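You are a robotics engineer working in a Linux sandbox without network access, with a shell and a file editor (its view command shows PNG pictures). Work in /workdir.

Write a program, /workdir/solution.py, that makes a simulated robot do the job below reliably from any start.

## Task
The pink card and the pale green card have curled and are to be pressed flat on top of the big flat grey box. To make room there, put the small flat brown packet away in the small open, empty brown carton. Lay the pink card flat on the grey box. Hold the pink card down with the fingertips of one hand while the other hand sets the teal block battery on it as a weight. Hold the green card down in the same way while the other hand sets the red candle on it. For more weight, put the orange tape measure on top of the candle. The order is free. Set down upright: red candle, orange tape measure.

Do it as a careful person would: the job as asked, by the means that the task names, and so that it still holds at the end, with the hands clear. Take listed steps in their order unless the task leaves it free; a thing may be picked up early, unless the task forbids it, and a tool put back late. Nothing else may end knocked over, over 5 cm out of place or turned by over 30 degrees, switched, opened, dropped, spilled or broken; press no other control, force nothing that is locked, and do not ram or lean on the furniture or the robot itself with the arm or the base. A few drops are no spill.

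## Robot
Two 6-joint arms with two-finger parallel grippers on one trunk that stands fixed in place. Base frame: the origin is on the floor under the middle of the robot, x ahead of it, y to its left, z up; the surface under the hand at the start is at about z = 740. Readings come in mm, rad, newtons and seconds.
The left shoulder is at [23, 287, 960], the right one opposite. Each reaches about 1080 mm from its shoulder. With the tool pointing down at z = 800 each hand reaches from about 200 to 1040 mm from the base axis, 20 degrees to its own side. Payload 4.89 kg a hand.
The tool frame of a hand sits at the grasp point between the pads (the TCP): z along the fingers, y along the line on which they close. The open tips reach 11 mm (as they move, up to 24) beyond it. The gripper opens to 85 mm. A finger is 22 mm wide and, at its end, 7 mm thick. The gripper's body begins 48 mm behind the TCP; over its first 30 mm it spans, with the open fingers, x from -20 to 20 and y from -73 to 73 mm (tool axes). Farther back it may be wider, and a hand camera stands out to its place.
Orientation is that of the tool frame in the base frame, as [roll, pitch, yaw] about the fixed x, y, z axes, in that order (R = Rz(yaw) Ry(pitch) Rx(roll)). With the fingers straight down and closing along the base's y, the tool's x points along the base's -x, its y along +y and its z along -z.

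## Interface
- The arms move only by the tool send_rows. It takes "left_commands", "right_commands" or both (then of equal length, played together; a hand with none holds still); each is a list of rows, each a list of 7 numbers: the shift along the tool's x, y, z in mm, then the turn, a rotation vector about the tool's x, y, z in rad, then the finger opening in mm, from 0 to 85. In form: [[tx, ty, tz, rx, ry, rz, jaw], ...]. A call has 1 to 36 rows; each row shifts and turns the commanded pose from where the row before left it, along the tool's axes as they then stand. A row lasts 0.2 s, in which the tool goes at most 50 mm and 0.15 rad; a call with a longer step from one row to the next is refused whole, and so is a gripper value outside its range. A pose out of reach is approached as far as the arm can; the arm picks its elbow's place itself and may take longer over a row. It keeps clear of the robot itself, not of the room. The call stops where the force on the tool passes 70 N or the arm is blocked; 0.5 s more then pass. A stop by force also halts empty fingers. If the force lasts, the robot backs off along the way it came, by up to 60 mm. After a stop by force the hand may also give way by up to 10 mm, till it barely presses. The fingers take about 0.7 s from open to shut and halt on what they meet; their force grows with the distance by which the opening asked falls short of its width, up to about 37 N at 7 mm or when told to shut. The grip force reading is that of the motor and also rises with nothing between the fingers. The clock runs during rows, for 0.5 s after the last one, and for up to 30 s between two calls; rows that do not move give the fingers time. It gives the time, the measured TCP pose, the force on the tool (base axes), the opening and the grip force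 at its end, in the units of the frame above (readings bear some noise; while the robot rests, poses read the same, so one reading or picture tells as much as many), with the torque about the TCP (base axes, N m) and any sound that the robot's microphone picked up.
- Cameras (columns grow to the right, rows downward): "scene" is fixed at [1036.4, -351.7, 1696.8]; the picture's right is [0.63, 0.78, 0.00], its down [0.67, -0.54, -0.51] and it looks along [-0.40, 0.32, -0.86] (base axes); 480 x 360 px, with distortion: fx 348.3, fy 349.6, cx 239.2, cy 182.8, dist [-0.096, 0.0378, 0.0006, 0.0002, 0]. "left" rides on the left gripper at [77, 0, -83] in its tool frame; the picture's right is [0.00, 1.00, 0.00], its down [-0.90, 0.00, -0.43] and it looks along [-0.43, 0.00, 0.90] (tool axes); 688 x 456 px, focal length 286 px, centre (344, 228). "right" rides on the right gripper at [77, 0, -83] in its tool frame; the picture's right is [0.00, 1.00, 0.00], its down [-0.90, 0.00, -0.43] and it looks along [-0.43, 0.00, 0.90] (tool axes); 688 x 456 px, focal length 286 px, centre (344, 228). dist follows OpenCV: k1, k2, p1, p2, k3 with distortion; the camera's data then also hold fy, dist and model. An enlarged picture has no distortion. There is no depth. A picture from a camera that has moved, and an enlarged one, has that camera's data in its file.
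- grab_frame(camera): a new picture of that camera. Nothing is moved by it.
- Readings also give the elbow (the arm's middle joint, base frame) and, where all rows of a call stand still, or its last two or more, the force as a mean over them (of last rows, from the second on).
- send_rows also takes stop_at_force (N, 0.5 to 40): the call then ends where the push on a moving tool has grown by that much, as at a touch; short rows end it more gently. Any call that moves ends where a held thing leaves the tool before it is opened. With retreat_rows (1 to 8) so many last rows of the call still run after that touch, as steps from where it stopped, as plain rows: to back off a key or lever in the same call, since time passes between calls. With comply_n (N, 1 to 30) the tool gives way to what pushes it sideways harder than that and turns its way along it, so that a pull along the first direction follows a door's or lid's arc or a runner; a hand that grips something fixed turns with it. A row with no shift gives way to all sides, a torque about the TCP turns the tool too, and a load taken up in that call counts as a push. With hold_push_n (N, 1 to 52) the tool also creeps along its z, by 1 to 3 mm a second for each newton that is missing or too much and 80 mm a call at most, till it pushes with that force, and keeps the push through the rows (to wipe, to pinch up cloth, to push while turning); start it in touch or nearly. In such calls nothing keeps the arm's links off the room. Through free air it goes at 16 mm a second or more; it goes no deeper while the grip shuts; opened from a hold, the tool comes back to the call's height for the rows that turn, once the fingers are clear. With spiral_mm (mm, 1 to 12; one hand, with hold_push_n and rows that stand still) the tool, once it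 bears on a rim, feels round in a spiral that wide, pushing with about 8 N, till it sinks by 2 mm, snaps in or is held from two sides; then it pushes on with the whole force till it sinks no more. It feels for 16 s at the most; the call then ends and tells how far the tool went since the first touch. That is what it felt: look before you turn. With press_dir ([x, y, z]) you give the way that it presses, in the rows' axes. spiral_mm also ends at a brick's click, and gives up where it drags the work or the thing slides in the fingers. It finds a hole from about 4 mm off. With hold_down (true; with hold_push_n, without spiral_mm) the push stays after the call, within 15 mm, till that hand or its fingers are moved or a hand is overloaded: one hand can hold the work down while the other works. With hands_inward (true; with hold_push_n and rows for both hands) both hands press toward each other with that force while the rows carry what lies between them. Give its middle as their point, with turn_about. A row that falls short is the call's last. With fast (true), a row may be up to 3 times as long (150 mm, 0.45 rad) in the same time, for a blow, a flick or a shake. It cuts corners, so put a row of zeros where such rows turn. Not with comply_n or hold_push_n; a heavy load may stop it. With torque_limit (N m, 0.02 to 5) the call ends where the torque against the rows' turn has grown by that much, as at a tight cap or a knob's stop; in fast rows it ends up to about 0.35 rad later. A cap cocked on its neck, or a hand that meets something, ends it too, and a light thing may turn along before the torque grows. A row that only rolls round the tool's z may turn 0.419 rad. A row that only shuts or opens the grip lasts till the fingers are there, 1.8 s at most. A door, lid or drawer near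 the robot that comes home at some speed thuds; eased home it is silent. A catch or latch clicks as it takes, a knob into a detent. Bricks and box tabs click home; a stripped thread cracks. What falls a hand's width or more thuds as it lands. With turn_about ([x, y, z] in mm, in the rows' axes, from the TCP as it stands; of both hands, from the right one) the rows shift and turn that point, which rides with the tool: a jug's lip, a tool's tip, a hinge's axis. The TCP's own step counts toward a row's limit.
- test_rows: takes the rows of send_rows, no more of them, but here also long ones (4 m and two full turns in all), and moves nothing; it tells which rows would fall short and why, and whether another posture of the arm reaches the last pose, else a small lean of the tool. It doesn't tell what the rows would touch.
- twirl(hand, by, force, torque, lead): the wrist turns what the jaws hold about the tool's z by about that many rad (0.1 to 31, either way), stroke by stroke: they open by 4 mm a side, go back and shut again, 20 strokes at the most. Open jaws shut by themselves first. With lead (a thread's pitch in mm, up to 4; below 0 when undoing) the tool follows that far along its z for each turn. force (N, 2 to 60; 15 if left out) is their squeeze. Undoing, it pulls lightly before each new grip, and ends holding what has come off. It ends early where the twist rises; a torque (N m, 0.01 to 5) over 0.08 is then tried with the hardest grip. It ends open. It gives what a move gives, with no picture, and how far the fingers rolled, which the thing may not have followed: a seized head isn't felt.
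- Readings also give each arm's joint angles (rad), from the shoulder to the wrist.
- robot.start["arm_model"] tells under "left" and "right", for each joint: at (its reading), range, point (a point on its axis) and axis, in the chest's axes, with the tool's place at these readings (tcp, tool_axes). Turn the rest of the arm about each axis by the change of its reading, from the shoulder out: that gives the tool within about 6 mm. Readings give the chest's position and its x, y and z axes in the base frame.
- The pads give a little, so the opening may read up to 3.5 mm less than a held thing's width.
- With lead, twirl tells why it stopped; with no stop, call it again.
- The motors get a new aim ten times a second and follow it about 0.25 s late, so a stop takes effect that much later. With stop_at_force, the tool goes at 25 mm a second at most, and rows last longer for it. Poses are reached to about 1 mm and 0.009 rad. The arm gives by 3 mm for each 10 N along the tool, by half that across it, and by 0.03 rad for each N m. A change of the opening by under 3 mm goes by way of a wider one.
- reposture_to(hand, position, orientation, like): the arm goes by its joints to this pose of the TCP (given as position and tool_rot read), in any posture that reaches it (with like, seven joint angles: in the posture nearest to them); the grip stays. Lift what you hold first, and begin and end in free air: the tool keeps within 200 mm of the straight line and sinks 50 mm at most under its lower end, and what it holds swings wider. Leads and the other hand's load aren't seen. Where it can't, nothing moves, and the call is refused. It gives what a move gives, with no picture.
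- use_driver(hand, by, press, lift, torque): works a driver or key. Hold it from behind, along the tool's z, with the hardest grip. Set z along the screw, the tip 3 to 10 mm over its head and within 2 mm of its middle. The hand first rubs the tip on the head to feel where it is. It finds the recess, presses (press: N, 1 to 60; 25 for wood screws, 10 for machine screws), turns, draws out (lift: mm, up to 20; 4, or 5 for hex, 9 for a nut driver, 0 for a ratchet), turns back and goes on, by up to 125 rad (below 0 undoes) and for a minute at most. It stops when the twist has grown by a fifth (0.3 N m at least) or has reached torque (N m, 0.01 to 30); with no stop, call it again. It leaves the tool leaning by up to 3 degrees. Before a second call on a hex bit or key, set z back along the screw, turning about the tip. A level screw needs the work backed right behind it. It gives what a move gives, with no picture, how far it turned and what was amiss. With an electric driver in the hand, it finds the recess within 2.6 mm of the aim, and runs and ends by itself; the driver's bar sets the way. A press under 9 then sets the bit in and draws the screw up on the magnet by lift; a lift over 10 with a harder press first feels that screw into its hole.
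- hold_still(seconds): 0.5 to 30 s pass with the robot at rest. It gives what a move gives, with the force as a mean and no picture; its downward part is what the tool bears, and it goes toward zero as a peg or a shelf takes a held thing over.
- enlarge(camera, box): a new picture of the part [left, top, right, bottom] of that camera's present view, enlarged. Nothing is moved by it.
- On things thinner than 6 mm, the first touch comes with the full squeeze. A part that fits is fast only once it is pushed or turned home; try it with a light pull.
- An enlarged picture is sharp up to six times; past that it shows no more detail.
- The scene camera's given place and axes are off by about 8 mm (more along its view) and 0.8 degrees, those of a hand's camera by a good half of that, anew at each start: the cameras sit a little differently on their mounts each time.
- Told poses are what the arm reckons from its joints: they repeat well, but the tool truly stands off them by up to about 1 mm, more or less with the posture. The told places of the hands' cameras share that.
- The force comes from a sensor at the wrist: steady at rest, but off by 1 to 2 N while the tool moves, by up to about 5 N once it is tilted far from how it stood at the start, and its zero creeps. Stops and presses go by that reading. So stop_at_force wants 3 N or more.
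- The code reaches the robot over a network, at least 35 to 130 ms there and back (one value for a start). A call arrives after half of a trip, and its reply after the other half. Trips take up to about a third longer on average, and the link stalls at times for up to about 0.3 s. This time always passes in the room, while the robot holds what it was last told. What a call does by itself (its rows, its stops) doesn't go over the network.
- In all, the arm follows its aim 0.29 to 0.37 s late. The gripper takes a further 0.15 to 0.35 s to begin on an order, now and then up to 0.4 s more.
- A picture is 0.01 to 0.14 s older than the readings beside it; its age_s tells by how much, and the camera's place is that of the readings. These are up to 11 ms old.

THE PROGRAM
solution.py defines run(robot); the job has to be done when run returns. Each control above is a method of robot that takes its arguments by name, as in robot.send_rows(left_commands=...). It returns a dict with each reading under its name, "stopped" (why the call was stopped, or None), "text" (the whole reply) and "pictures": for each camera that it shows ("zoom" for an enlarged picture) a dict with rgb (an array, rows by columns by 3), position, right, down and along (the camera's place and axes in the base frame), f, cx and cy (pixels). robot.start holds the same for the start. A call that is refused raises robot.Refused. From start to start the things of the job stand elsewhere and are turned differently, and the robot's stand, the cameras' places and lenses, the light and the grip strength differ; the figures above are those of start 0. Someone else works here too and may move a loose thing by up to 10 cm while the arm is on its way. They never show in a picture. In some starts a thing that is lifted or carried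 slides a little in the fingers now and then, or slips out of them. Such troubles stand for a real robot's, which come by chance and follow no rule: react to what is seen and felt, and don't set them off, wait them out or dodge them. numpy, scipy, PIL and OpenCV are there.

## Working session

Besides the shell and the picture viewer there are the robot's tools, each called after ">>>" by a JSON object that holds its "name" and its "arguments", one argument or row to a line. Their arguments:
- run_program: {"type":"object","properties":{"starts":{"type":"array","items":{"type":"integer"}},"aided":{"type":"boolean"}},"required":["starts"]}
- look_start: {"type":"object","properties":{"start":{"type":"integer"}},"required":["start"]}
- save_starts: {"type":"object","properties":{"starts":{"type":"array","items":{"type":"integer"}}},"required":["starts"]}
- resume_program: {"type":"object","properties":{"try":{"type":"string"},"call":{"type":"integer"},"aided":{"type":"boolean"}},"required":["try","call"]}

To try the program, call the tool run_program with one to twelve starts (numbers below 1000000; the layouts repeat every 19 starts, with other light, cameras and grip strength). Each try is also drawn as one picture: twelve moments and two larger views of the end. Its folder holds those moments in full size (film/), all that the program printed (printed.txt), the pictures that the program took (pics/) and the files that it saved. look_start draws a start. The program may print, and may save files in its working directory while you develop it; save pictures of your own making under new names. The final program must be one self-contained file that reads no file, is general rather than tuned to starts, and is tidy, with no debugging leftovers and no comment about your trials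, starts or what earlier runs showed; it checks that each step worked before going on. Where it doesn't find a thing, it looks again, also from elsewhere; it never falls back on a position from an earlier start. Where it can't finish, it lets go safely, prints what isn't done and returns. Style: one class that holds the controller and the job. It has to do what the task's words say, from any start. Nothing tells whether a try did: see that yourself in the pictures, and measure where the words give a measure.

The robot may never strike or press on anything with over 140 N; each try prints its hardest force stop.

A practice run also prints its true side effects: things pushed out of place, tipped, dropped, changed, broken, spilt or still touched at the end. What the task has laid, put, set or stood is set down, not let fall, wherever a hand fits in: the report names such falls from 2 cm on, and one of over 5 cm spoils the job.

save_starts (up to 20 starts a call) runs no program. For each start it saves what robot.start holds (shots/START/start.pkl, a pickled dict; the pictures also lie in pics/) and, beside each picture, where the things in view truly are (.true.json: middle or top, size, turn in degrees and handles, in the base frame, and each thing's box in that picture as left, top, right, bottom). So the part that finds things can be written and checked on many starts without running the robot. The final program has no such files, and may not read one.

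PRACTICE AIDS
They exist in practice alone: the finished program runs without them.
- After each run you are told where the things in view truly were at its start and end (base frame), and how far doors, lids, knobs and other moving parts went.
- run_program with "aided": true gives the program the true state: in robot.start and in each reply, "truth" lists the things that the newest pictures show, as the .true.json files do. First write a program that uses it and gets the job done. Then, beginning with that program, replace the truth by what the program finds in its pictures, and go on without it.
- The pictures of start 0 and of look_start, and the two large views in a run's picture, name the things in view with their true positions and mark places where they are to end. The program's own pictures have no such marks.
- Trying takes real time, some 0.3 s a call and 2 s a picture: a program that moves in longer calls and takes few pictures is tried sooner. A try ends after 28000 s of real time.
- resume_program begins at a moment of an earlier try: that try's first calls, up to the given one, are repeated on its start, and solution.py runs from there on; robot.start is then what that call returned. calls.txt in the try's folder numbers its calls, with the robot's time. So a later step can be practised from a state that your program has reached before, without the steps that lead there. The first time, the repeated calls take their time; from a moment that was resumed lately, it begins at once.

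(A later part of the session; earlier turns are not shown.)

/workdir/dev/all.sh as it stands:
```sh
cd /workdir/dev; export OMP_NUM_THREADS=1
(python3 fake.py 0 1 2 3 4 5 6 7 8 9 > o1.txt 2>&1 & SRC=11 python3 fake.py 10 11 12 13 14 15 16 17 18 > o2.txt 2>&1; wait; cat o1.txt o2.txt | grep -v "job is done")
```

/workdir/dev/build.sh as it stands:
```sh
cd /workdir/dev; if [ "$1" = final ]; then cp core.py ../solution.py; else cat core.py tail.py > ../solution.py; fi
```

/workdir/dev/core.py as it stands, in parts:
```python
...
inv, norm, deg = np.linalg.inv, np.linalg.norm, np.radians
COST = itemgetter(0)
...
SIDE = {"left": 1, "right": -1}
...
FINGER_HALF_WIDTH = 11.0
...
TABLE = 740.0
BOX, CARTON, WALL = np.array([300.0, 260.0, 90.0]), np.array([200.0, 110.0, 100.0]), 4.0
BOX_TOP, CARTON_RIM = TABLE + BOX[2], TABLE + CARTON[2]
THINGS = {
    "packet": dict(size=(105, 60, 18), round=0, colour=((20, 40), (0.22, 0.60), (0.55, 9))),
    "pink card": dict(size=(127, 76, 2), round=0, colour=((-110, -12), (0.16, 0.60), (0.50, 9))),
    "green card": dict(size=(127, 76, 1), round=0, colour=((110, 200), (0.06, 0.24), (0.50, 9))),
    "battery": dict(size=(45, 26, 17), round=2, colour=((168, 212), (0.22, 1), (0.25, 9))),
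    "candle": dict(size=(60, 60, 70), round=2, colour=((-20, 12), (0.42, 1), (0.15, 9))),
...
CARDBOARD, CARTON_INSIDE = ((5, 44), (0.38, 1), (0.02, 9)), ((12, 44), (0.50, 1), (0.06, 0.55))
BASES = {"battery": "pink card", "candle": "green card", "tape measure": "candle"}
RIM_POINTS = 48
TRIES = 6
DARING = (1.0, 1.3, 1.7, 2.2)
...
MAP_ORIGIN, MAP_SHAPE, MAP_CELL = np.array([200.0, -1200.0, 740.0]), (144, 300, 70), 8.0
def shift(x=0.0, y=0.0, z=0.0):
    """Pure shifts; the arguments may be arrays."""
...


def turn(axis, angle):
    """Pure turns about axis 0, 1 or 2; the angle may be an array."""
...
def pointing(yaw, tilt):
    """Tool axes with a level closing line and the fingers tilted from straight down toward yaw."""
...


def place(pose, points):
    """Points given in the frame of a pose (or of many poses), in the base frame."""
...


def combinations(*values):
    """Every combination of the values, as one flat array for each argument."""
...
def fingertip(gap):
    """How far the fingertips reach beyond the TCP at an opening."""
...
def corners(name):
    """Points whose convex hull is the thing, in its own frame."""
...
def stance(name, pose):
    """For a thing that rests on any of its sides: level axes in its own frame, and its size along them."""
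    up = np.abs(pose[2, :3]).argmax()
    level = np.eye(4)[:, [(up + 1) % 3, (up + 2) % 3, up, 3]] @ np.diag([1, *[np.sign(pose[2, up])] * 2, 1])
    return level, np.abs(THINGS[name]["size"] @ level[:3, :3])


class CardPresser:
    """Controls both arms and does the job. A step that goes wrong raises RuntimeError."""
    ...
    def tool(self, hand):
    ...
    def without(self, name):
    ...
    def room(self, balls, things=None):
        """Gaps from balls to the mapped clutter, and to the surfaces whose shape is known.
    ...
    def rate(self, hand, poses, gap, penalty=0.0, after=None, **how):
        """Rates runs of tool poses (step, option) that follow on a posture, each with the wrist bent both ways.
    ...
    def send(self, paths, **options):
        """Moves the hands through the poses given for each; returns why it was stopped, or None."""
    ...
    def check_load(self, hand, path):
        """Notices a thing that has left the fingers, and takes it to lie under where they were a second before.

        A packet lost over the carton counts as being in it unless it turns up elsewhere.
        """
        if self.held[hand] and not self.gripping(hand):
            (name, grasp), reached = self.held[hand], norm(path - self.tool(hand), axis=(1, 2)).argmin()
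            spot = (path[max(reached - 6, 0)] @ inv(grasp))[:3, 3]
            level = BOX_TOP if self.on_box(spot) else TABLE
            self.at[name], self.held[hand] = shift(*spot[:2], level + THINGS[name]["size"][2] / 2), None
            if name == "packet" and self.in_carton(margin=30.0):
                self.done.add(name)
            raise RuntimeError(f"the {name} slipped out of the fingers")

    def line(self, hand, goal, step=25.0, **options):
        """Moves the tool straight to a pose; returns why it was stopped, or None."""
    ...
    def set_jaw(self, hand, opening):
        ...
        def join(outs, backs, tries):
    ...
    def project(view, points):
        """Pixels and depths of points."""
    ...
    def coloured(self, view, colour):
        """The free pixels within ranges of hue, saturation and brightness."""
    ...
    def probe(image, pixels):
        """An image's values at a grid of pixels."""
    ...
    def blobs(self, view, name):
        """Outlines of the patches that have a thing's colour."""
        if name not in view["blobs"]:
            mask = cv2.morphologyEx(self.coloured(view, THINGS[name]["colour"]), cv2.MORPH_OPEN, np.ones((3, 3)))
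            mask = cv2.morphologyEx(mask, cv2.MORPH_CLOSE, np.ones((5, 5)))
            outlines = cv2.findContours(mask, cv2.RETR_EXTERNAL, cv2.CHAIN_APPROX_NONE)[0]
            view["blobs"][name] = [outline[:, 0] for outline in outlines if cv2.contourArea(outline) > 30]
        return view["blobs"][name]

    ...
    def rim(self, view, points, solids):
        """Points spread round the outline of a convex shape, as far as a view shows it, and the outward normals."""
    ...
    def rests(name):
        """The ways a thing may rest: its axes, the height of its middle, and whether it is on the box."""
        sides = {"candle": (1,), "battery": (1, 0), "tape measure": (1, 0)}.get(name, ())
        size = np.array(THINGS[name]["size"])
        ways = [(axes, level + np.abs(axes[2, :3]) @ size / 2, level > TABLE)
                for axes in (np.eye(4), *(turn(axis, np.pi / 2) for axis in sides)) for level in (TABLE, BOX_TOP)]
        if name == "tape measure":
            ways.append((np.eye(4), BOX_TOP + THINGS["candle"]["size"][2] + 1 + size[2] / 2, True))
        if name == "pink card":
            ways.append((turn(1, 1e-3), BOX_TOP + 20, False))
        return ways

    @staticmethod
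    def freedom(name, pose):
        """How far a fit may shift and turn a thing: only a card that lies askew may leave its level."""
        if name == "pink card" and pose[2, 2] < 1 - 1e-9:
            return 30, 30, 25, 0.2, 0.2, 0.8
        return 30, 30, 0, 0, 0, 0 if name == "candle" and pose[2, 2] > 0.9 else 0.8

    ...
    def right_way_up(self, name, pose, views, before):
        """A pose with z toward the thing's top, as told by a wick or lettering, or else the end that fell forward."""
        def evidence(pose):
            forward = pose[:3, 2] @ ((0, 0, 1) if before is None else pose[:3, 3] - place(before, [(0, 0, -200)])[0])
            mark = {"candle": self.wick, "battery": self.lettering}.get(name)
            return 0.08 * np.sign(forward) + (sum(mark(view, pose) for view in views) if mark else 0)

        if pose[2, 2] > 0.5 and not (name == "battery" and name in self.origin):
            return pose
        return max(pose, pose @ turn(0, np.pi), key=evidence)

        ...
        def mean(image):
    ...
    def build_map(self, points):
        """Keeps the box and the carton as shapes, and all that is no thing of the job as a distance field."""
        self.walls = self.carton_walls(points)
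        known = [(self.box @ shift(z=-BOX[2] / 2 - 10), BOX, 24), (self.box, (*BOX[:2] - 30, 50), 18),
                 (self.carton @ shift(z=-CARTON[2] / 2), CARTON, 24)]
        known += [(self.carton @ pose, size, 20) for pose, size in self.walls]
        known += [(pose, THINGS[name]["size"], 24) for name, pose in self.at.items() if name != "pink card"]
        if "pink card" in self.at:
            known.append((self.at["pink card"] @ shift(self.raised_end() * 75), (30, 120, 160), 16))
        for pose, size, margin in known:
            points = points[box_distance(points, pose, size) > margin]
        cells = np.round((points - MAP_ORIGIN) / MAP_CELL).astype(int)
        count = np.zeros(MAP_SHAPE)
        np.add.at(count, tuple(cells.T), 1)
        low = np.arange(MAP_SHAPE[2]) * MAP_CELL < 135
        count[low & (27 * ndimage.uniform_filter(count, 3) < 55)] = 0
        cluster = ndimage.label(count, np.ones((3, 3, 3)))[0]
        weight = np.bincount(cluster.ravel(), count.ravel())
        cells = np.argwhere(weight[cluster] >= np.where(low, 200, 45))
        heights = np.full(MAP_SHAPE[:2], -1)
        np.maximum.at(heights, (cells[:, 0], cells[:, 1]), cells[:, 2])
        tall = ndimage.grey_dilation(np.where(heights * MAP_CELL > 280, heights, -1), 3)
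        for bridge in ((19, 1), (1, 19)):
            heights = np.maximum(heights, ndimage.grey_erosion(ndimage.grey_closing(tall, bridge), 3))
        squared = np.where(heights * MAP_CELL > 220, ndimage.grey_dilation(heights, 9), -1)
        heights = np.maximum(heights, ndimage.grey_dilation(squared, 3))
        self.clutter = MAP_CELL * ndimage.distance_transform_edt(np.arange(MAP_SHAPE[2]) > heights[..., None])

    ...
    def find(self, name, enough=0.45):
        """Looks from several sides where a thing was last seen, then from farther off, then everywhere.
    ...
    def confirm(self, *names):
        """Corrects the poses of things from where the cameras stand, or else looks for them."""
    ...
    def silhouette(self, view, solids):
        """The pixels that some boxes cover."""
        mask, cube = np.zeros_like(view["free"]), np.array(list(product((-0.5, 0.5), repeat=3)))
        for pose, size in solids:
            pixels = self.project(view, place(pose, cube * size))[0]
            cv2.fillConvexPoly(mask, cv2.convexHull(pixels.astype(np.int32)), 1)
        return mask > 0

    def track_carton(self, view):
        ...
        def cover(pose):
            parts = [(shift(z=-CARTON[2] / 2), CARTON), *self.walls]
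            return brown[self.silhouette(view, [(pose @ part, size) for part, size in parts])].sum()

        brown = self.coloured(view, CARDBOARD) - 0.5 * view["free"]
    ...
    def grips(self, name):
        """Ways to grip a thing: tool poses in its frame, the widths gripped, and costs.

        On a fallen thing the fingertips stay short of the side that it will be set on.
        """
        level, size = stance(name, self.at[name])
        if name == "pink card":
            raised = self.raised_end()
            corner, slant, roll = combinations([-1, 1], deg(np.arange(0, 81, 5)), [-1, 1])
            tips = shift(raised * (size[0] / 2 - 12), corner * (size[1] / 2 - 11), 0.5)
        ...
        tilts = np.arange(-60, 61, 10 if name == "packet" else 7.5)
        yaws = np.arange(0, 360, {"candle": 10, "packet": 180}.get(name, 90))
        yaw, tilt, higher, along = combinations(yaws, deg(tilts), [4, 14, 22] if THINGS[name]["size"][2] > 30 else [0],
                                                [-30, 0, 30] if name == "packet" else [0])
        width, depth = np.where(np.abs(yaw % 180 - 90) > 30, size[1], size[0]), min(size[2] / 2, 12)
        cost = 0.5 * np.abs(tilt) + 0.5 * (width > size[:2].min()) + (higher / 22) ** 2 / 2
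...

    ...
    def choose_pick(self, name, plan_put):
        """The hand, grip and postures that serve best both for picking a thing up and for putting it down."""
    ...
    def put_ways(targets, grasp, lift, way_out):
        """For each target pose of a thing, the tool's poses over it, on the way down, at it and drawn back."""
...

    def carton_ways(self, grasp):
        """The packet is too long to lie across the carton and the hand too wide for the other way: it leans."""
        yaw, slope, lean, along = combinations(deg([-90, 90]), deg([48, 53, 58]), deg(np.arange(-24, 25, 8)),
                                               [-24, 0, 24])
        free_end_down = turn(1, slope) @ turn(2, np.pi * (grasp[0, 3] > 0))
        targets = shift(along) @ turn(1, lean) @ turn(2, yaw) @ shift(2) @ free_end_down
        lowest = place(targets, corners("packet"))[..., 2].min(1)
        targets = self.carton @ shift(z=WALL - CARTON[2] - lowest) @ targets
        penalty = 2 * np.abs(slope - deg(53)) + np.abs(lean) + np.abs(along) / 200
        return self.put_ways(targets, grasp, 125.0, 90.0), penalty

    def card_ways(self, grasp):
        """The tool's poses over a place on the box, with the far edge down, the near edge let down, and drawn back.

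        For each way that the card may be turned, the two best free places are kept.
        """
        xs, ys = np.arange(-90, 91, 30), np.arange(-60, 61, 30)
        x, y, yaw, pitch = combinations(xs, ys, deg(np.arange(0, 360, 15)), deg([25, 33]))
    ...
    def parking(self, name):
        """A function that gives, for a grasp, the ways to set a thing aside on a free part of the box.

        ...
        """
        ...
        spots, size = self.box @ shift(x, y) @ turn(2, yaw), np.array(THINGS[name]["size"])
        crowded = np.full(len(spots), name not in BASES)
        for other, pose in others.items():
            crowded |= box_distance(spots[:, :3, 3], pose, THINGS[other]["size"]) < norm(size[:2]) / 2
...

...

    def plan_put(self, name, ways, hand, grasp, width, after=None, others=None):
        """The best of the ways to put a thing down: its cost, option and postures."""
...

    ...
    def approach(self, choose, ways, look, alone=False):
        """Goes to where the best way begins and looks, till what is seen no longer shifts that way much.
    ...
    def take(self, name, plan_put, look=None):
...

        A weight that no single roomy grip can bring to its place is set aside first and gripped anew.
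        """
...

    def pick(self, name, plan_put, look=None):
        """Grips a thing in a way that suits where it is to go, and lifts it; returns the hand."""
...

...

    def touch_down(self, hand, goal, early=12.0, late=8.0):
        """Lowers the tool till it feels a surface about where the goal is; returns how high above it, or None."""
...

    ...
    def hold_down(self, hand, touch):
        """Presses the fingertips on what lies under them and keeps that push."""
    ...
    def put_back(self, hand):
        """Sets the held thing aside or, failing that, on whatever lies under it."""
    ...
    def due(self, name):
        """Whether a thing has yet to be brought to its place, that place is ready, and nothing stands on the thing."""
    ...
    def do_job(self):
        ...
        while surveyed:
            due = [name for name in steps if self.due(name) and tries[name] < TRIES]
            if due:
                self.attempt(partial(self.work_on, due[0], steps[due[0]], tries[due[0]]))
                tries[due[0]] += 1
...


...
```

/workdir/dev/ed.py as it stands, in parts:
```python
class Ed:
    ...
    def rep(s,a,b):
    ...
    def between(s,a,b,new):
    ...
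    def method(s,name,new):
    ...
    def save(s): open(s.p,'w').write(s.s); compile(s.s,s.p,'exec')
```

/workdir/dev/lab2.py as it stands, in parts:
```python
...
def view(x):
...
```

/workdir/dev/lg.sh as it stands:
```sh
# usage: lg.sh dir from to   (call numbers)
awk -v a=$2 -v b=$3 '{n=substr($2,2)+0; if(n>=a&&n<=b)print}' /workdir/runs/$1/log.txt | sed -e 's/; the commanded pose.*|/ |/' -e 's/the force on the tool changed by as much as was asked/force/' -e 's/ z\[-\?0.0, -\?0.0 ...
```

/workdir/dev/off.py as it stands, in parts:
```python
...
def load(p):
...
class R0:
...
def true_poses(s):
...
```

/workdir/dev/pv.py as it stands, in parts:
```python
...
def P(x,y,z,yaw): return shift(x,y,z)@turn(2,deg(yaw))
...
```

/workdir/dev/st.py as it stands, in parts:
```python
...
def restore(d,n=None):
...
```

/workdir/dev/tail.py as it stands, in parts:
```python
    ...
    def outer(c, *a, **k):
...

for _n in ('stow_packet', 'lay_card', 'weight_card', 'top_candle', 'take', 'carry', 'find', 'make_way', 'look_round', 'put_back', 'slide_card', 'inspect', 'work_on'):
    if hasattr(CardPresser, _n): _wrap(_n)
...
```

```bash
cd /workdir/dev; cat resume.py; sed -n 38,46p ../runs/013_start82/calls.txt | cut -c1-100; cat > e2.py <<'E'
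from ed import *
e=Ed()
e.rep('''    def plan_put(self, name, ways, hand''','''    def drag_ways(self, name, way):
        """Ways to draw a thing along the table under the shut fingertips: over it, on it, moved, and drawn up."""
        level, size = stance(name, self.at[name])
        yaw, tilt, along = combinations(deg(np.arange(0, 360, 15)), deg([-45, -30, -15, 0, 15, 30, 45]), [-1, 0, 1])
        spots = place(self.at[name] @ level, np.c_[along[:, None] * (size[:2] - size[:2].min()) / 2, 0 * along])
        touch = (shift(*spots.T) @ shift(z=size[2] / 2) @ pointing(yaw, tilt)
                 @ shift(-FINGER_HALF_WIDTH * np.sign(tilt), 0, -fingertip(0)))
        moved = shift(*way) @ touch
        ways = [shift(z=50.0) @ touch, touch, shift(*way / 2) @ touch, moved, shift(z=50.0) @ moved]
        return np.array(ways), np.abs(tilt) + np.abs(along)

    def choose_drag(self, name):
        """The shortest clear way along which a thing can be drawn to where it can be gripped, and how to do that."""
        pose, others = self.at[name], self.without(name)
        outline = place(pose, np.transpose(combinations(*[np.linspace(-0.5, 0.5, 5)] * 3)) * THINGS[name]["size"])
        outline = np.c_[outline[:, :2], np.full((len(outline), 2), (TABLE + 40, 0))]
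        for far, angle in product((40, 70, 100, 140, 180), deg(np.arange(0, 360, 15))):
            way = far * np.array([np.cos(angle), np.sin(angle)])
            gaps = np.min(self.room(outline + np.linspace(0, 1, 9)[:, None, None] * np.r_[way, 0, 0], others), (0, 2))
            if gaps.min() < min(gaps[0] - 2, 5) or pose[0, 3] + way[0] < min(self.front, pose[0, 3]):
                continue
            self.at[name] = shift(*0.85 * way) @ pose
            roomy = self.choose_pick(name, lambda *_: (0,))
            self.at[name] = pose
            ways, penalty = self.drag_ways(name, way)
            options = [(*option, hand) for hand in SIDE if roomy
                       for option in self.rate(hand, ways, 0.0, penalty, things=others)[:1]]
            if options:
                return way, *min(options, key=COST)[1:]
        return None

    def plan_put(self, name, ways, hand''')
e.rep('''    def touch_down(self, hand, goal''','''    def drag(self, name):
        """Draws a thing out of a tight spot with the shut fingertips."""
        plan = []

        def choose():
            plan[:] = self.choose_drag(name) or ()
            if plan:
                self.jaw[plan[3]] = 0.0
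            return plan and (plan[3], *plan[1:3])

        hand, _, (_, touch, _, moved, away) = self.approach(choose, lambda: self.drag_ways(name, plan[0])[0],
                                                            lambda *_: self.confirm(name))
        try:
            self.hold_down(hand, touch)
            self.line(hand, moved @ inv(touch) @ self.tool(hand), 5.0, hold_push_n=6,
                      press_dir=(-self.tool(hand)[2, :3]).tolist())
        finally:
            self.at[name] = shift(*self.tool(hand)[:2, 3] - touch[:2, 3]) @ self.at[name]
            self.line(hand, shift(z=50.0) @ self.tool(hand))

    def touch_down(self, hand, goal''')
e.save()
E
python3 e2.py; cat > mc2.py <<'E'
from pv import *
import warnings; warnings.simplefilter("ignore")
cases=pickle.load(open('mc%s.pkl'%sys.argv[1],'rb'))+[('../runs/013_start82','packet',P(672,-391,749,-71))]*(sys.argv[1]=='0')
last=None
for d,name,p in cases:
    if d!=last: c=restore(d); A=dict(c.at); last=d
    c.at={n:q for n,q in A.items() if n!='packet'}; c.at[name]=p; t=time.time()
    for c.daring in DARING:
        r=c.choose_drag(name)
        if r: break
    print(d[-2:],name[:3],p[:2,3].round(),'%.0fs'%(time.time()-t),(c.daring,r[0].round().tolist(),r[3][0]) if r else 'X',flush=True)
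E
export OMP_NUM_THREADS=1; time (python3 mc2.py 0 > o1.txt 2>&1 & python3 mc2.py 1 > o2.txt 2>&1; wait); cat o1.txt o2.txt | sed 's/\.0//g; s/\. / /g' | tr '\n' ';'
```

```text
# usage: resume.py rundir 'python statements on c'  -> solution.py that goes on from a restored state
import sys,glob,base64,zlib,subprocess
d,code=sys.argv[1:3]
subprocess.run(['bash','/workdir/dev/build.sh'])
f=min(glob.glob('/workdir/runs/'+d+'/state*.pkl'),key=lambda f:int(f.split('state')[-1][:-4]))
blob=base64.b64encode(zlib.compress(open(f,'rb').read())).decode()
open('/workdir/solution.py','a').write('''

import base64, zlib
_survey = CardPresser.survey
def _restored(c):
    if c.clutter is not None: return _survey(c)
    D = _pickle.loads(zlib.decompress(base64.b64decode(%r))); H = D.pop('heights'); c.__dict__.update(D)
    c.clutter = MAP_CELL * ndimage.distance_transform_edt(np.arange(MAP_SHAPE[2]) >= H[..., None])
    c.jaw = {h: c.gap(h) for h in SIDE}
    %s
CardPresser.survey = _restored
''' % (blob,code))
38 58.9 s send_rows
39 60.3 s send_rows
40 62.1 s send_rows
41 68.6 s send_rows
42 74.8 s send_rows
43 78.2 s send_rows
44 78.2 s grab_frame
45 80.1 s send_rows
46 80.2 s grab_frame
76 pac [ 666 -241.] 0s (1, [-35, 20], 'r');76 can [803 163.] 0s (1, [28, 28], 'r');76 can [881 191.] 0s (1, [-20, 35], 'r');76 can [908 204.] 0s (1, [-35, 20], 'r');81 pac [ 652 -239.] 1s (1.7, [-35, 61], 'r');81 pac [ 687 -474.] 3s X;81 pac [ 662 -193.] 1s (1, [-47, 174], 'r');81 pac [ 613 -248.] 0s (1, [-10, 39], 'r');81 pac [ 648 -187.] 3s (1.3, [-140, 0], 'r');81 pac [ 730 -323.] 4s X;81 pac [ 642 -258.] 1s X;81 bat [577 277.] 0s (1, [28, 28], 'l');81 tap [ 775 -260.] 0s (1, [40, 0], 'r');84 pac [649 159.] 1s X;84 pac [643 179.] 1s X;84 pac [607 160.] 1s X;84 pac [647 159.] 1s X;84 pac [591 187.]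 0s (1, [-180, 0], 'l');84 pac [612 175.] 1s (1, [-180, 0], 'l');87 can [768 462.] 22s (2.2, [-0, -100], 'l');87 can [801 357.] 0s (1, [-39, 10], 'r');87 can [746 362.] 0s (1, [-39, -10], 'r');87 can [839 312.] 2s (1, [-68, 18], 'l');87 can [812 330.] 0s (1, [-87, 50], 'r');87 can [760 324.] 0s (1, [-35, 20], 'r');93 pac [ 633 -261.] 0s (1, [100, 0], 'r');93 pac [ 465 -341.] 1s (1, [-49, 49], 'r');93 pac [ 553 -249.] 22s X;93 pac [ 628 -276.] 1s (1, [70, 0], 'r');93 pac [ 524 -237.] 0s (1, [-35, -20], 'r');58 pac [ 513 -300.] 1s (1, [61, 35], 'r');58 pac [ 494 -260.] 1s (1.3, [-68, -18], 'r');58 pac [ 580 -387.] 2s X;58 pac [ 491 -308.] 0s (1, [40, 0], 'r');58 pac [ 635 -233.] 1s (1, [135, -36], 'r');61 pac [ 548 -255.] 1s (1.3, [-180, 0], 'r');61 pac [ 604 -402.] 0s (1, [40, 0], 'r');61 pac [ 470 -280.] 1s X;61 pac [ 509 -244.] 0s (1, [-70, 0], 'r');61 bat [450 140.] 0s (1, [39, 10], 'r');61 tap [ 570 -342.] 0s (1, [140, 0], 'r');66 pac [ 590 -259.] 0s (1, [39, 10], 'r');66 pac [ 654 -172.] 0s (1, [-28, -28], 'r');71 pac [ 620 -446.] 0s (1, [-0, -70], 'r');82 pac [ 672 -391.] 0s (1, [70, 0], 'r');79 pac [ 618 -154.] 0s (1, [-10, -39], 'r');79 pac [ 573 -140.] 1s (1.3, [-135, -36], 'r');79 pac [ 492 -259.] 1s (1, [-49, 49], 'r');79 tap [868 -88.] 0s (1, [-20, -35], 'r');82 pac [ 660 -324.] 0s (1, [70, 0], 'r');82 pac [ 625 -237.] 8s (2.2, [20, -35], 'r');82 pac [ 578 -211.] 1s X;82 bat [718 265.] 0s (1, [-20, 35], 'r');86 pac [ 588 -159.] 3s X;86 pac [ 699 -176.] 0s (1.3, [127, -127], 'r');86 pac [ 700 -244.] 0s (1, [70, 0], 'r');86 pac [ 552 -125.] 1s (1, [-100, 0], 'r');86 pac [ 697 -154.] 1s X;86 pac [ 568 -118.] 0s (1, [-39, 10], 'r');89 pac [ 822 -292.] 11s X;89 pac [ 786 -244.] 3s (1.3, [40, 0], 'l');89 bat [677 287.] 0s (1, [20, 35], 'l');92 can [681 354.] 0s (1,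 [-0, -40], 'r');94 pac [ 613 -220.] 0s (1, [10, 39], 'r');59 pac [ 611 -136.] 0s (1, [39, -10], 'r');59 pac [ 595 -143.] 1s (1, [97, -26], 'r');59 pac [ 646 -183.] 0s (1, [70, 0], 'r');59 bat [657 219.] 0s (1, [0, 40], 'l');69 pac [ 649 -191.] 0s (1, [20, -35], 'r');69 pac [ 679 -402.] 0s (1, [40, 0], 'r');69 tap [ 475 -185.] 0s (1, [-28, -28], 'r');
real	1m18.745s
user	1m52.715s
sys	0m1.629s
```

```bash
cd /workdir/dev; cat > e3.py <<'E'
from ed import *
e=Ed()
e.rep('''BASES = {''','''SHADED_PACKET, BLACK = ((20, 40), (0.40, 0.75), (0.12, 0.6)), ((-130, 230), (0, 0.25), (0, 0.35))
BASES = {''')
e.rep('''        """Outlines of the patches that have a thing's colour."""
        if name not in view["blobs"]:
            mask = cv2.morphologyEx(self.coloured(view, THINGS[name]["colour"]), cv2.MORPH_OPEN, np.ones((3, 3)))
''','''        """Outlines of the patches that have a thing's colour. A packet that has fallen may lie in the shade."""
        if name not in view["blobs"]:
            mask = self.coloured(view, THINGS[name]["colour"])
            if name == "packet" and name in self.origin:
                mask = (mask | self.coloured(view, SHADED_PACKET)) & ~self.carton_pixels(view, self.carton)
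            mask = cv2.morphologyEx(mask, cv2.MORPH_OPEN, np.ones((3, 3)))
''')
e.rep('''            pixels = self.project(view, place(pose, cube * size))[0]
            cv2.fillConvexPoly(mask, cv2.convexHull(pixels.astype(np.int32)), 1)
        return mask > 0
''','''            pixels, depths = self.project(view, place(pose, cube * size))
            if depths.min() > 10:
                cv2.fillConvexPoly(mask, cv2.convexHull(pixels.astype(np.int32)), 1)
        return mask > 0

    def carton_pixels(self, view, pose):
        """The pixels that the carton covers in a pose."""
        parts = [(shift(z=-CARTON[2] / 2), CARTON), *self.walls]
        return self.silhouette(view, [(pose @ part, size) for part, size in parts])
''')
e.rep('''            parts = [(shift(z=-CARTON[2] / 2), CARTON), *self.walls]
            return brown[self.silhouette(view, [(pose @ part, size) for part, size in parts])].sum()
''','''            return brown[self.carton_pixels(view, pose)].sum()
''')
# leaning packet
e.rep('''            ways.append((turn(1, 1e-3), BOX_TOP + 20, False))
''','''            ways.append((turn(1, 1e-3), BOX_TOP + 20, False))
        if name == "packet":
            ways += [(turn(1, lean), TABLE + 44, False) for lean in (-0.8, 0.8)]
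''')
e.rep('''        """How far a fit may shift and turn a thing: only a card that lies askew may leave its level."""
        if name == "pink card" and pose[2, 2] < 1 - 1e-9:
''','''        """How far a fit may shift and turn a thing: only a card or packet that lies askew may leave its level."""
        if name in ("pink card", "packet") and pose[2, 2] < 1 - 1e-9:
''')
e.rep('''        if pose[2, 2] > 0.5 and not (name == "battery" and name in self.origin):
''','''        if name == "packet" or pose[2, 2] > 0.5 and not (name == "battery" and name in self.origin):
''')
# grips
e.rep('''        yaws = np.arange(0, 360, {"candle": 10, "packet": 180}.get(name, 90))
        yaw, tilt, higher, along = combinations(yaws, deg(tilts), [4, 14, 22] if THINGS[name]["size"][2] > 30 else [0],
                                                [-30, 0, 30] if name == "packet" else [0])
''','''        yaw, tilt, higher, along = combinations(np.arange(0, 360, 10 if name == "candle" else 90), deg(tilts),
                                                [4, 14, 22] if THINGS[name]["size"][2] > 30 else [0],
                                                [-30, 0, 30] if name == "packet" else [0])
''')
e.save()
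E
python3 e3.py; grep -n "def grips" -A28 core.py | tail -16
```

```text
1191-        yaw, tilt, higher, along = combinations(np.arange(0, 360, 10 if name == "candle" else 90), deg(tilts),
1192-                                                [4, 14, 22] if THINGS[name]["size"][2] > 30 else [0],
1193-                                                [-30, 0, 30] if name == "packet" else [0])
1194-        width, depth = np.where(np.abs(yaw % 180 - 90) > 30, size[1], size[0]), min(size[2] / 2, 12)
1195-        cost = 0.5 * np.abs(tilt) + 0.5 * (width > size[:2].min()) + (higher / 22) ** 2 / 2
1196-        if not level[2, 2]:
1197-            cost[(yaw % 90 > 0) | (higher > 4)] = np.inf
1198-            higher = 17 * (width == THINGS["candle"]["size"][2])
1199-        height = np.maximum(3 + depth * np.cos(tilt) + FINGER_HALF_WIDTH * np.abs(np.sin(tilt)) - size[2] / 2, higher)
1200-        beyond = 3 + depth * np.abs(np.sin(tilt)) + FINGER_HALF_WIDTH * np.cos(tilt) - (size[:2].sum() - width) / 2
1201-        along = along - np.sign(tilt) * np.maximum(beyond, 0) * (level[2, 2] < 1)
1202-        tips = level @ turn(2, deg(yaw)) @ shift(along, 0, height) @ pointing(0, tilt) @ shift(z=depth)
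1203-        return tips @ shift(z=-fingertip(width.clip(0, 85))), width, cost
1204-
1205-    def opening(self, width):
1206-        """How wide the fingers stand as they come to a thing or leave it."""
```

```bash
cd /workdir/dev; cat > e4.py <<'E'
from ed import *
e=Ed()
e.rep('''        yaw, tilt, higher, along = combinations(np.arange(0, 360, 10 if name == "candle" else 90), deg(tilts),
                                                [4, 14, 22] if THINGS[name]["size"][2] > 30 else [0],
''','''        yaws = np.arange(0, 360, {"candle": 10, "packet": 180}.get(name, 90))
        yaw, tilt, higher, along = combinations(yaws, deg(tilts), [4, 14, 22] if THINGS[name]["size"][2] > 30 else [0],
''')
e.rep('''    up = np.abs(pose[2, :3]).argmax()
''','''    up = 2 if name == "packet" else np.abs(pose[2, :3]).argmax()
''')
e.method('drag_ways','''
    def drag_ways(self, name, way):
        """Ways to draw a thing along the table under the shut fingertips: over it, on it, moved, and drawn up.

        A tall thing is touched behind its middle, so that it does not tip.
        """
        level, size = stance(name, self.at[name])
        yaw, tilt, along = combinations(deg(np.arange(0, 360, 15)), deg(np.arange(-45, 46, 15)), [-1, 0, 1])
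        spots = self.at[name] @ level @ shift(*np.outer(size[:2] - size[:2].min(), along / 2), size[2] / 2)
        spots = shift(*way / norm(way) * -0.3 * size[:2].min() * (size[2] > 40)) @ shift(*spots[:, :3, 3].T)
        touch = spots @ pointing(yaw, tilt) @ shift(-FINGER_HALF_WIDTH * np.sign(tilt), 0, -fingertip(0))
        steps = [shift(z=50.0), np.eye(4), shift(*way / 2), shift(*way), shift(*way, 50.0)]
        return np.array([step @ touch for step in steps]), np.abs(tilt) + np.abs(along) / 2
''')
e.method('choose_drag','''
    def choose_drag(self, name, views):
        """A short, clear way along which a thing can be drawn to where it can be gripped, and how to do that.

        Clutter too low for the map is told by its black in the views.
        """
        pose, others, ways = self.at[name], self.without(name), []
        outline = place(pose, np.transpose(combinations(*[np.linspace(-0.5, 0.5, 5)] * 3)) * THINGS[name]["size"])
        for far, angle in product((45, 70, 100, 140, 180), deg(np.arange(0, 360, 15))):
            way = far * np.array([np.cos(angle), np.sin(angle)])
            swept = outline * (1, 1, 0) + np.c_[np.linspace(0, way, 9), np.full(9, TABLE + 20)][:, None]
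            gaps = np.min(self.room(np.insert(swept, 3, 0, -1), others), (0, 2))
            black = [self.probe(self.coloured(view, BLACK), self.project(view, swept)[0]).mean() for view in views]
            if gaps.min() > min(gaps[0] - 2, 5) and pose[0, 3] + way[0] >= min(self.front, pose[0, 3]):
                ways.append((far + 1500 * np.mean(black), way))
        for _, way in sorted(ways, key=COST):
            poses, penalty = self.drag_ways(name, way)
            self.at[name] = shift(*0.8 * way) @ pose
            roomy = self.choose_pick(name, lambda *_: (0,))
            self.at[name] = pose
            options = [(*option, hand) for hand in SIDE if roomy
                       for option in self.rate(hand, poses, 0.0, penalty, things=others)[:1]]
            if options:
                return way, *min(options, key=COST)[1:]
        return None
''')
e.method('drag','''
    def drag(self, name):
        """Draws a thing out of a tight spot with the shut fingertips."""
        plan, views = [], self.find(name, enough=0.8)

        def choose():
            plan[:] = self.choose_drag(name, views) or ()
            if plan:
                self.jaw[plan[3]] = 0.0
            return plan and (plan[3], *plan[1:3])

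        hand, _, (_, touch, *_) = self.approach(choose, lambda: self.drag_ways(name, plan[0])[0],
                                                lambda *_: self.confirm(name))
        try:
            self.hold_down(hand, touch, plan[0])
        finally:
            self.at[name] = shift(*self.tool(hand)[:2, 3] - touch[:2, 3]) @ self.at[name]
            self.line(hand, shift(z=50.0) @ self.tool(hand))
''')
e.method('hold_down','''
    def hold_down(self, hand, touch, way=(0, 0)):
        """Presses the fingertips on what lies under them, draws them along a level way, and keeps that push."""
        height = self.touch_down(hand, touch, early=8.0)
        if height is None or abs(height) > 7:
            raise RuntimeError("the fingertips did not come down where they should")
        path = np.r_[np.zeros((6, 2)), np.linspace(0, way, int(norm(way) / 7))]
        self.send({hand: shift(*path.T) @ self.tool(hand)}, hold_push_n=7, hold_down=True,
                  press_dir=(-self.tool(hand)[2, :3]).tolist())
''')
e.between('''        A weight that no single roomy''','''    def pick(self''','''        A thing that no single roomy grip can bring to its place is set aside first and gripped anew.
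        One that no grip fits is first drawn clear.
        """
        for hand, load in self.held.items():
            if load and load[0] == name:
                return hand
        if name not in self.at:
            self.find(name)
        for _ in range(0 if name == "pink card" else 3):
            self.daring = DARING[1]
            if self.choose_pick(name, plan_put):
                break
            self.daring, aside = DARING[-1], partial(self.plan_put, name, self.parking(name))
            grippable = self.choose_pick(name, aside)
            if grippable:
                self.put_back(self.pick(name, aside))
            else:
                self.drag(name)
            self.find(name)
            if grippable and self.at[name][2, 2] > 0.5:
                break
        return self.pick(name, plan_put, look)

''')
e.rep('''        crowded = np.full(len(spots), name not in BASES)
''','''        crowded = np.full(len(spots), name == "pink card")
''')
e.method('carton_ways','''
    def carton_ways(self, grasp):
        """The packet is too long to lie across the carton and the hand too wide for the other way: it leans.

        Its foot goes close to the wall that it points at, so that its head comes to rest under the rim.
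        """
        yaw, slope, lean, along = combinations(deg([-90, 90]), deg([48, 53, 58]), deg(np.arange(-24, 25, 6)),
                                               [-30, -18, 0, 18, 30])
        free_end_down = turn(1, slope) @ turn(2, np.pi * (grasp[0, 3] > 0))
        foot = CARTON[1] / 2 - WALL - 4 - place(free_end_down, corners("packet"))[..., 0].max(1)
        targets = shift(along) @ turn(1, lean) @ turn(2, yaw) @ shift(foot) @ free_end_down
        lowest = place(targets, corners("packet"))[..., 2].min(1)
        targets = self.carton @ shift(z=WALL - CARTON[2] - lowest) @ targets
        ways = self.put_ways(targets, grasp, 125.0, 90.0)
        ways[0] = self.carton @ shift(0, -16 * np.sign(yaw)) @ inv(self.carton) @ ways[0]
        return ways, 2 * np.abs(slope - deg(53)) + 2.5 * np.abs(lean) + np.abs(along) / 200
''')
e.rep('''        count[low & (27 * ndimage.uniform_filter(count, 3) < 55)] = 0
''','''        count[low & (27 * ndimage.uniform_filter(count, 3) < 55)] = 0
        count[~low & (19 ** 2 * ndimage.uniform_filter(count[..., ~low].sum(2), 19) < 130)[..., None]] = 0
''')
e.rep('''                self.done.add(name)
            raise RuntimeError(f"the {name} slipped''','''                self.done.add(name)
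            self.set_jaw(hand, self.jaw[hand] + 15)
            raise RuntimeError(f"the {name} slipped''')
e.rep('''            due = [name for name in steps if self.due(name) and tries[name] < TRIES]
''','''            due = [name for name in steps if self.due(name) and tries[name] < TRIES]
            due.sort(key=lambda name: tries[name] >= TRIES - 2)
''')
e.save()
E
python3 e4.py; cat > spk2.py <<'E'
from st import *
for f in sorted(glob.glob('clouds/*.pkl')):
    d='../runs/'+f[7:-4]; c=restore(d); H0=c.H.astype(int); points=pickle.load(open(f,'rb')).astype(float)
    cx,cy=true_poses(int(d.split('start')[-1]))['pink card'][:2,3]
    import core_v5
    o=core_v5.CardPresser(R0(0)); o.__dict__.update(c.__dict__); o.build_map(points); H0=(o.clutter==0).sum(2)
    c.build_map(points); H=(c.clutter==0).sum(2)
    lab,n=ndimage.label(H0-H>3); out=[]
    for k in range(1,n+1):
        ij=np.argwhere(lab==k); p=ij.mean(0)*8+MAP_ORIGIN[:2]-(cx,cy)
        if p[0]<640 and abs(p[1]-100)<900: out.append('%s h%d n%d'%(p.round().astype(int).tolist(),H0[lab==k].max()*8,len(ij)))
    if out: print(f[7:-4],' | '.join(out))
E
python3 spk2.py
```

```text
008_start23 [185, -292] h176 n10
008_start27 [-192, -10] h272 n30 | [62, -225] h488 n19
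008_start29 [623, 648] h216 n2
008_start30 [205, -544] h384 n8 | [637, 644] h200 n1
010_start39 [527, 139] h480 n87
010_start45 [612, 119] h336 n51
010_start46 [410, 66] h488 n69 | [617, 652] h216 n2
010_start51 [185, -8] h496 n22
011_start62 [393, 996] h144 n1
011_start65 [400, 65] h488 n57 | [553, 336] h376 n22
011_start66 [369, 199] h496 n33
011_start69 [618, 120] h312 n43
011_start70 [181, 799] h312 n83
013_start79 [-88, 356] h176 n10 | [337, 199] h504 n28
013_start81 [285, -92] h480 n20
013_start84 [615, 650] h216 n4
013_start87 [-128, -236] h424 n18
013_start89 [261, -88] h480 n18
013_start93 [258, -111] h456 n23
013_start94 [374, 198] h496 n27
```

```bash
cd /workdir/dev; sed -i 's/count\[..., ~low\].sum(2), 19) < 130)/count[..., ~low].sum(2), 19) < 105)/' core.py; python3 spk2.py | cut -c1-60 | tr '\n' ';'; echo; time bash all.sh
```

```text
008_start23 [185, -292] h176 n10;008_start27 [-192, -10] h272 n30 | [62, -225] h488 n19;008_start34 [361, 996] h144 n2;010_start39 [527, 139] h480 n87;010_start45 [612, 119] h336 n51;010_start46 [410, 66] h488 n69 | [617, 652] h216 n2;010_start51 [185, -8] h496 n22;011_start62 [393, 996] h144 n1;011_start65 [553, 336] h376 n22;011_start66 [369, 199] h496 n33;011_start69 [618, 120] h312 n43;011_start70 [181, 799] h312 n83;013_start79 [-88, 356] h176 n10 | [337, 199] h504 n28;013_start81 [285, -92] h480 n20;013_start84 [613, 652] h216 n1;013_start87 [-128, -236] h424 n18;013_start89 [261, -88] h480 n18;013_start93 [258, -111] h456 n23;013_start94 [374, 198] h496 n27;
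0 cpu 22 rt 231 (21, 'sew', 'l', 31) (34, 131, '') [22, 13, 186] [19, 43, 34, 30, 30] -36 
1 cpu 40 rt 246 (25, 'tin', 'r', 51) (30, 108, '') [18, 14, 163] [19, 34, 31, 29, 32] -49 
2 cpu 20 rt 243 (18, 'sew', 'l', 31) (27, 153, '') [16, 10, 166] [15, 32, 40, 13, 26] 19 
3 cpu 19 rt 240 (28, 'tin', 'l', 54) (25, 106, '') [19, 11, 38] [22, 44, 41, 28, 15] 20 
4 cpu 39 rt 220 (23, 'sew', 'r', 35) (35, 133, '') [20, 11, 162] [19, 34, 39, 43, 34] 7 
5 cpu 43 rt 238 (11, 'tow', 'r', 19) (34, 193, '') [27, 15, 45] [19, 34, 41, 43, 24] 5 R(t7 y97 cu D1.3)
6 cpu 30 rt 236 (10, 'sew', 'l', 31) (31, 188, '') [28, 14, 140] [22, 33, 41, 35, 25] 20 
7 cpu 46 rt 224 (30, 'tin', 'l', 54) (32, 143, '') [19, 20, 55] [19, 35, 30, 20, 23] 19 
8 cpu 27 rt 260 (8, 'tow', 'r', 13) (13, 205, '') [28, 11, 162] [22, 44, 33, 31, 27] -3 L(t52 y97 cu D1.3) R(t50 y-9 cu D1.3) L(t53 y-114 cu D1.3)
9 cpu 26 rt 234 (17, 'sew', 'l', 31) (34, 181, '') [20, 14, 163] [19, 43, 41, 16, 24] -56 
10 cpu 29 rt 245 (24, 'sew', 'l', 57) (22, 155, '') [16, 17, 163] [13, 33, 41, 40, 20] 19 
11 cpu 28 rt 306 (2, 'sew', 'r', 35) (21, 243, '') [21, 21, 184] [19, 33, 41, 41, 33] 19 PARKD D[-0. -0.  1.]
12 cpu 24 rt 225 (8, 'sew', 'r', 35) (27, 133, '') [16, 13, 124] [19, 44, 41, 38, 17] 19 
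13 cpu 24 rt 268 (30, 'tin', 'l', 51) (18, 197, '') [20, 11, 168] [19, 33, 41, 33, 32] 19 
14 cpu 48 rt 239 (16, 'sew', 'r', 43) (31, 146, '') [22, 19, 185] [22, 35, 41, 35, 30] -12 
15 cpu 31 rt 285 (20, 'sew', 'l', 31) (31, 263, '') [18, 14, 55] [19, 44, 41, 27, 27] -20 
16 cpu 31 rt 261 (14, 'sew', 'l', 31) (32, 209, '') [22, 20, 126] [13, 35, 34, 23, 31] 19 
17 cpu 41 rt 225 (26, 'sew', 'l', 31) (29, 144, '') [20, 12, 48] [19, 44, 41, 29, 30] 19 
18 cpu 26 rt 218 (12, 'sew', 'l', 31) (35, 133, '') [20, 13, 151] [19, 44, 41, 32, 31] 19 
real	5m11.901s
user	9m46.687s
sys	0m2.171s
```

```bash
cd /workdir/dev; sed -i "s/'put_back', 'slide_card'/'put_back', 'drag'/" tail.py; python3 resume.py 013_start82 "c.origin['packet']=c.at['packet']; c.at['packet']=shift(665.7,-235.1,749); due=c.due; c.due=lambda n: n=='packet' and due(n); c.inspect=lambda:None"
```

```text
(no output)
```

>>> {"name": "resume_program", "arguments": {
  "try": "013_start82",
  "call": 41
}}

```text
start 82: the program ran to its end; ended at 230 s after 95 calls; force stops 0; side effects: mouse was pushed out of place; picture: runs/014_start82/film.png
truly, at the start (base frame, mm): flat packet middle [721.0, 143.0, 839.0], turned 176.0 degrees; small brown carton inside top [560.0, -310.0, 744.0], turned 0.0 degrees; index card middle [435.0, -50.0, 852.0], turned 0.0 degrees; box of napkin rings middle [717.0, 83.0, 785.0], turned -94.0 degrees; teal nine volt battery middle [414.0, 420.0, 748.0], turned 14.0 degrees; green index card middle [643.0, 25.0, 830.0], turned 176.0 degrees; red pillar candle middle [513.0, 352.0, 775.0], turned 138.0 degrees; orange tape measure middle [651.0, -157.0, 774.0], turned -2.0 degrees; sewing machine hand wheel middle [615.0, 441.0, 980.0],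 turned to -0.0 degrees (shut 0.0, open 360.0); sewing machine winder spindle middle [590.0, 504.0, 1046.0], turned to -0.0 degrees (shut 0.0, open 360.0); sewing machine bobbin winder middle [590.0, 512.0, 1043.0], slid to 0.0 (shut 0.0, open 12.0); small brown carton left flap middle [496.0, -310.0, 885.0], turned to 100.1 degrees (shut 0.0, open 150.0); recipe tin lid middle [445.0, -50.0, 843.0], turned to -0.0 degrees (shut 0.0, open 100.0); small white box front flap middle [350.0, 259.0, 864.0], turned to 92.0 degrees (shut 0.0, open 150.0); sewing machine stitch dial middle [537.0, 523.0, 980.0], turned to 0.0 degrees (shut 0.0, open 144.0); sewing machine reverse button middle [547.0, 481.0, 875.0], slid to -0.0 (shut 0.0, open 3.0)
truly, at the end (base frame, mm): flat packet middle [558.0, -375.0, 796.0], turned -11.0 degrees; small brown carton inside top [560.0, -310.0, 744.0], turned 0.0 degrees; index card middle [435.0, -50.0, 852.0], turned 0.0 degrees; box of napkin rings middle [717.0, 83.0, 785.0], turned -94.0 degrees; teal nine volt battery middle [414.0, 420.0, 748.0], turned 14.0 degrees; green index card middle [643.0, 25.0, 830.0], turned 176.0 degrees; red pillar candle middle [513.0, 352.0, 775.0], turned 138.0 degrees; orange tape measure middle [651.0, -157.0, 774.0], turned -2.0 degrees; computer tower disc tray middle [476.0, -565.0, 1064.0], slid to 0.0 (shut 0.0, open 140.0); sewing machine winder spindle middle [590.0, 504.0, 1046.0], turned to -0.0 degrees (shut 0.0, open 360.0); sewing machine bobbin winder middle [590.0, 512.0, 1043.0], slid to 0.0 (shut 0.0, open 12.0); computer tower eject button middle [419.0, -621.0, 1042.0], slid to -0.0 (shut 0.0, open 3.0); sewing machine stitch dial middle [537.0, 523.0, 980.0], turned to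 0.0 degrees (shut 0.0, open 144.0); sewing machine hand wheel middle [615.0, 441.0, 980.0], turned to -0.0 degrees (shut 0.0, open 360.0); computer tower power button middle [417.0, -566.0, 920.0], slid to -0.0 (shut 0.0, open 3.0); computer tower middle [627.0, -562.0, 928.0], turned -89.0 degrees
truly, parts that move: sewing machine hand wheel turns from 0 (shut) to 360 (open) degrees: -0 at the start, -0 to -0 on the way, -0 at the end; sewing machine winder spindle turns from 0 (shut) to 360 (open) degrees: -0 at the start, -0 to -0 on the way, -0 at the end; sewing machine bobbin winder slides from 0 (shut) to 12 (open) mm: 0 at the start, 0 to 0 on the way, 0 at the end; small brown carton left flap turns from 0 (shut) to 150 (open) degrees: 100.1 at the start, 100.1 to 100.1 on the way, 100.1 at the end; recipe tin lid turns from 0 (shut) to 100 (open) degrees: -0 at the start, -0 to -0 on the way, -0 at the end; small white box front flap turns from 0 (shut) to 150 (open) degrees: 92 at the start, 92 to 92 on the way, 92 at the end; sewing machine stitch dial turns from 0 (shut) to 144 (open) degrees: 0 at the start, 0 to 0 on the way, 0 at the end; sewing machine reverse button slides from 0 (shut) to 3 (open) mm: -0 at the start, -0 to -0 on the way, -0 at the end
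there is no clear way to do the next step
the packet slipped out of the fingers
the packet cannot be found
Not in place: pink card, battery, candle, tape measure
```

```bash
cd /workdir/dev; bash lg.sh 014_start82 0 400 170
```

```text
#0 work_on packet . 0
#0 stow_packet
#0 take packet .
#0 make_way left A
#2 =travel right <[716.2, -236.2, 810] y180 z[-0.34, 0, -0.94]> gap 85.0 q[0.07 0.81 1.24 1.71 1.55 0.07]
#4 =track packet True <[673.3, -392.6, 749] y112> [0.18]
#7 =track packet True <[671.1, -393.8, 749] y108> [0.23]
#7 =settle 158.74
#7 !! take RuntimeError('there is no clear way to do the next step') 
#7 work_on packet . 1
#7 find packet
#8 =travel right <[672, -237.3, 965.3] y-90 z[-0, -0.43, -0.9]> gap 85.0 q[ 0.24 0.48 1.46 1.83 2. -1.31]
#9 =track packet True <[673.1, -391, 749] y110> [0.35]
#9 make_way right [[ 0.6 1.14 0.81 2.46 0.95 -0.8 ]]
#11 =travel left <[673.4, -335.2, 872.4] y90 z[-0, -0.7, -0.71]> gap 85.0 q[ 0.6 1.14 0.81 2.45 0.95 -0.8 ]
#12 =track packet True <[673.1, -390.6, 749] y110> [0.60]
#13 =travel right <[673.5, -339.7, 1132.1] y-90 z[-0.01, -0, -1]> gap 85.0 q[-0.09 0.27 1.29 1.55 1.57 -1.66]
#14 =track packet True <[673.3, -390.8, 749] y110> [0.96]
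#14 stow_packet
#14 take packet .
#14 drag packet
#14 find packet
#15 =travel left <[673.2, -322.4, 888.5] y90 z[0, -0.71, -0.71]> gap 85.0 q[ 0.59 1.09 0.87 2.47 0.95 -0.81]
#16 =track packet True <[673.9, -390, 749] y110> [0.28]
#16 make_way left [[ 0.22 0.5 1.5 1.9 2. -1.33]]
#18 =travel right <[674.2, -245.9, 937.9] y-90 z[0, -0.42, -0.91]> gap 85.0 q[ 0.22 0.5 1.5 1.91 2. -1.32]
#19 =track packet True <[673.2, -390.4, 749] y110> [0.56]
#20 =travel right <[674.2, -340.8, 1131.3] y-90 z[0, 0, -1]> gap 85.0 q[-0.09 0.27 1.29 1.56 1.57 -1.66]
#21 =track packet True <[673.3, -390.7, 749] y109> [0.91]
#22 =travel right <[675.7, -382, 833.1] y-105 z[-0.18, -0.68, -0.71]> gap 0.0 q[ 0.1 0.71 1.54 1.9 2.29 -1.08]
#24 =track packet True <[672.9, -391.3, 749] y110> [0.16]
#27 stop: stopped in row 8 (right hand): force | []
#27 =touch_down 0.11 right <[676.1, -381.8, 783.1] y-105 z[-0.18, -0.68, -0.71]> gap 0.0
#28 =hold_down right <[712.2, -248.8, 783.2] y-105 z[-0.18, -0.69, -0.7]> gap 0.0
#29 find packet
#30 =travel right <[709.6, -150.5, 861.3] y-90 z[0, -0.42, -0.91]> gap 85.0 q[ 0.34 0.74 1.3 1.89 1.98 -1.2 ]
#31 =track packet True <[709, -258.1, 749] y106> [0.36]
#31 make_way right [[0.74 1.09 0.69 2.11 1.86 0.7 ]]
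#33 =travel left <[701.3, -257.4, 884.8] y-180 z[0.42, 0, -0.91]> gap 85.0 q[0.74 1.09 0.69 2.11 1.86 0.7 ]
#34 =track packet True <[707.8, -257.1, 747.2] y105 z[0.07, 0.09, 0.99]> [0.59]
#34 make_way left A
#36 =travel right <[702.1, -213.6, 806.9] y-74 z[-0.02, -0.26, -0.97]> gap 85.0 q[ 0.2 0.7 1.51 2.14 1.82 -1.63]
#38 =track packet True <[709.2, -258, 749.3] y106 z[-0.02, 0.02, 1]> [0.39]
#38 =settle 1.58
#41 =set_jaw 45.00 right <[700.5, -227.2, 763] y-74 z[0.06, -0.19, -0.98]> gap 60.1
#42 carry right . .
#43 =travel right <[541.7, -317.7, 952.2] y-18 z[-0.62, -0.32, -0.72]> gap 60.1 q[ 0.07 0.5 1.45 1.21 1.85 -2.81]
#44 =track_carton <[554, -308.1, 840] y90>
#46 =track_carton <[552, -308, 840] y90>
#46 =settle 11.68
#47 =travel right <[530.3, -312.1, 952.8] y-18 z[-0.62, -0.32, -0.72]> gap 60.1 q[ 0.08 0.47 1.47 1.22 1.85 -2.81]
#48 =track_carton <[546, -312.1, 840] y89>
#50 =track_carton <[546, -312.1, 840] y89>
#50 =settle 7.25
#52 stop: stopped in row 14 (right hand): the held thing left the tool | []
#53 =set_jaw 60.00 right <[532.7, -316.3, 897] y-19 z[-0.62, -0.31, -0.72]> gap 60.1
#53 !! touch_down RuntimeError('the packet slipped out of the fingers') 
#53 work_on packet . 2
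#53 find packet
#54 =travel right <[616.9, -194.7, 965] y-120 z[-0.21, -0.37, -0.91]> gap 85.0 q[ 0.28 0.5 1.38 1.55 1.87 -0.72]
#55 =track packet False <[538.6, -330, 749] y0> [-0.00]
#56 =travel right <[466.4, -205.6, 938.8] y-60 z[0.21, -0.37, -0.91]> gap 85.0 q[ 0.41 0.07 2.13 2.25 2. -1.69]
#57 =track packet False <[538.6, -330, 749] y0> [-0.00]
#58 =travel right <[637.1, -159.8, 874.1] y-120 z[-0.36, -0.61, -0.71]> gap 85.0 q[ 0.38 0.85 1.06 1.25 2.02 -0.51]
#59 =track packet False <[538.6, -330, 749] y0> [-0.00]
#60 =travel right <[374.8, -237, 1007.2] y150 z[0.62, -0.35, -0.71]> gap 85.0 q[ 0.58 -0.29 2.49 2.63 2.25 0.94]
#61 =track packet False <[538.6, -330, 749] y0> [-0.00]
#61 look_round
#62 =travel left <[507, 195.2, 1289.8] y-180 z[-0.26, 0, -0.97]> gap 85.0 q[0.17 0.22 0.89 0.85 1.53 0.17]
#63 =travel right <[505.7, -245.9, 1290.6] y180 z[-0.25, 0, -0.97]> gap 85.0 q[0.08 0.16 0.96 0.86 1.55 0.07]
#93 !! find RuntimeError('the packet cannot be found') 
#93 make_way left
#94 make_way right
#95 end cpu 15.412318353
```

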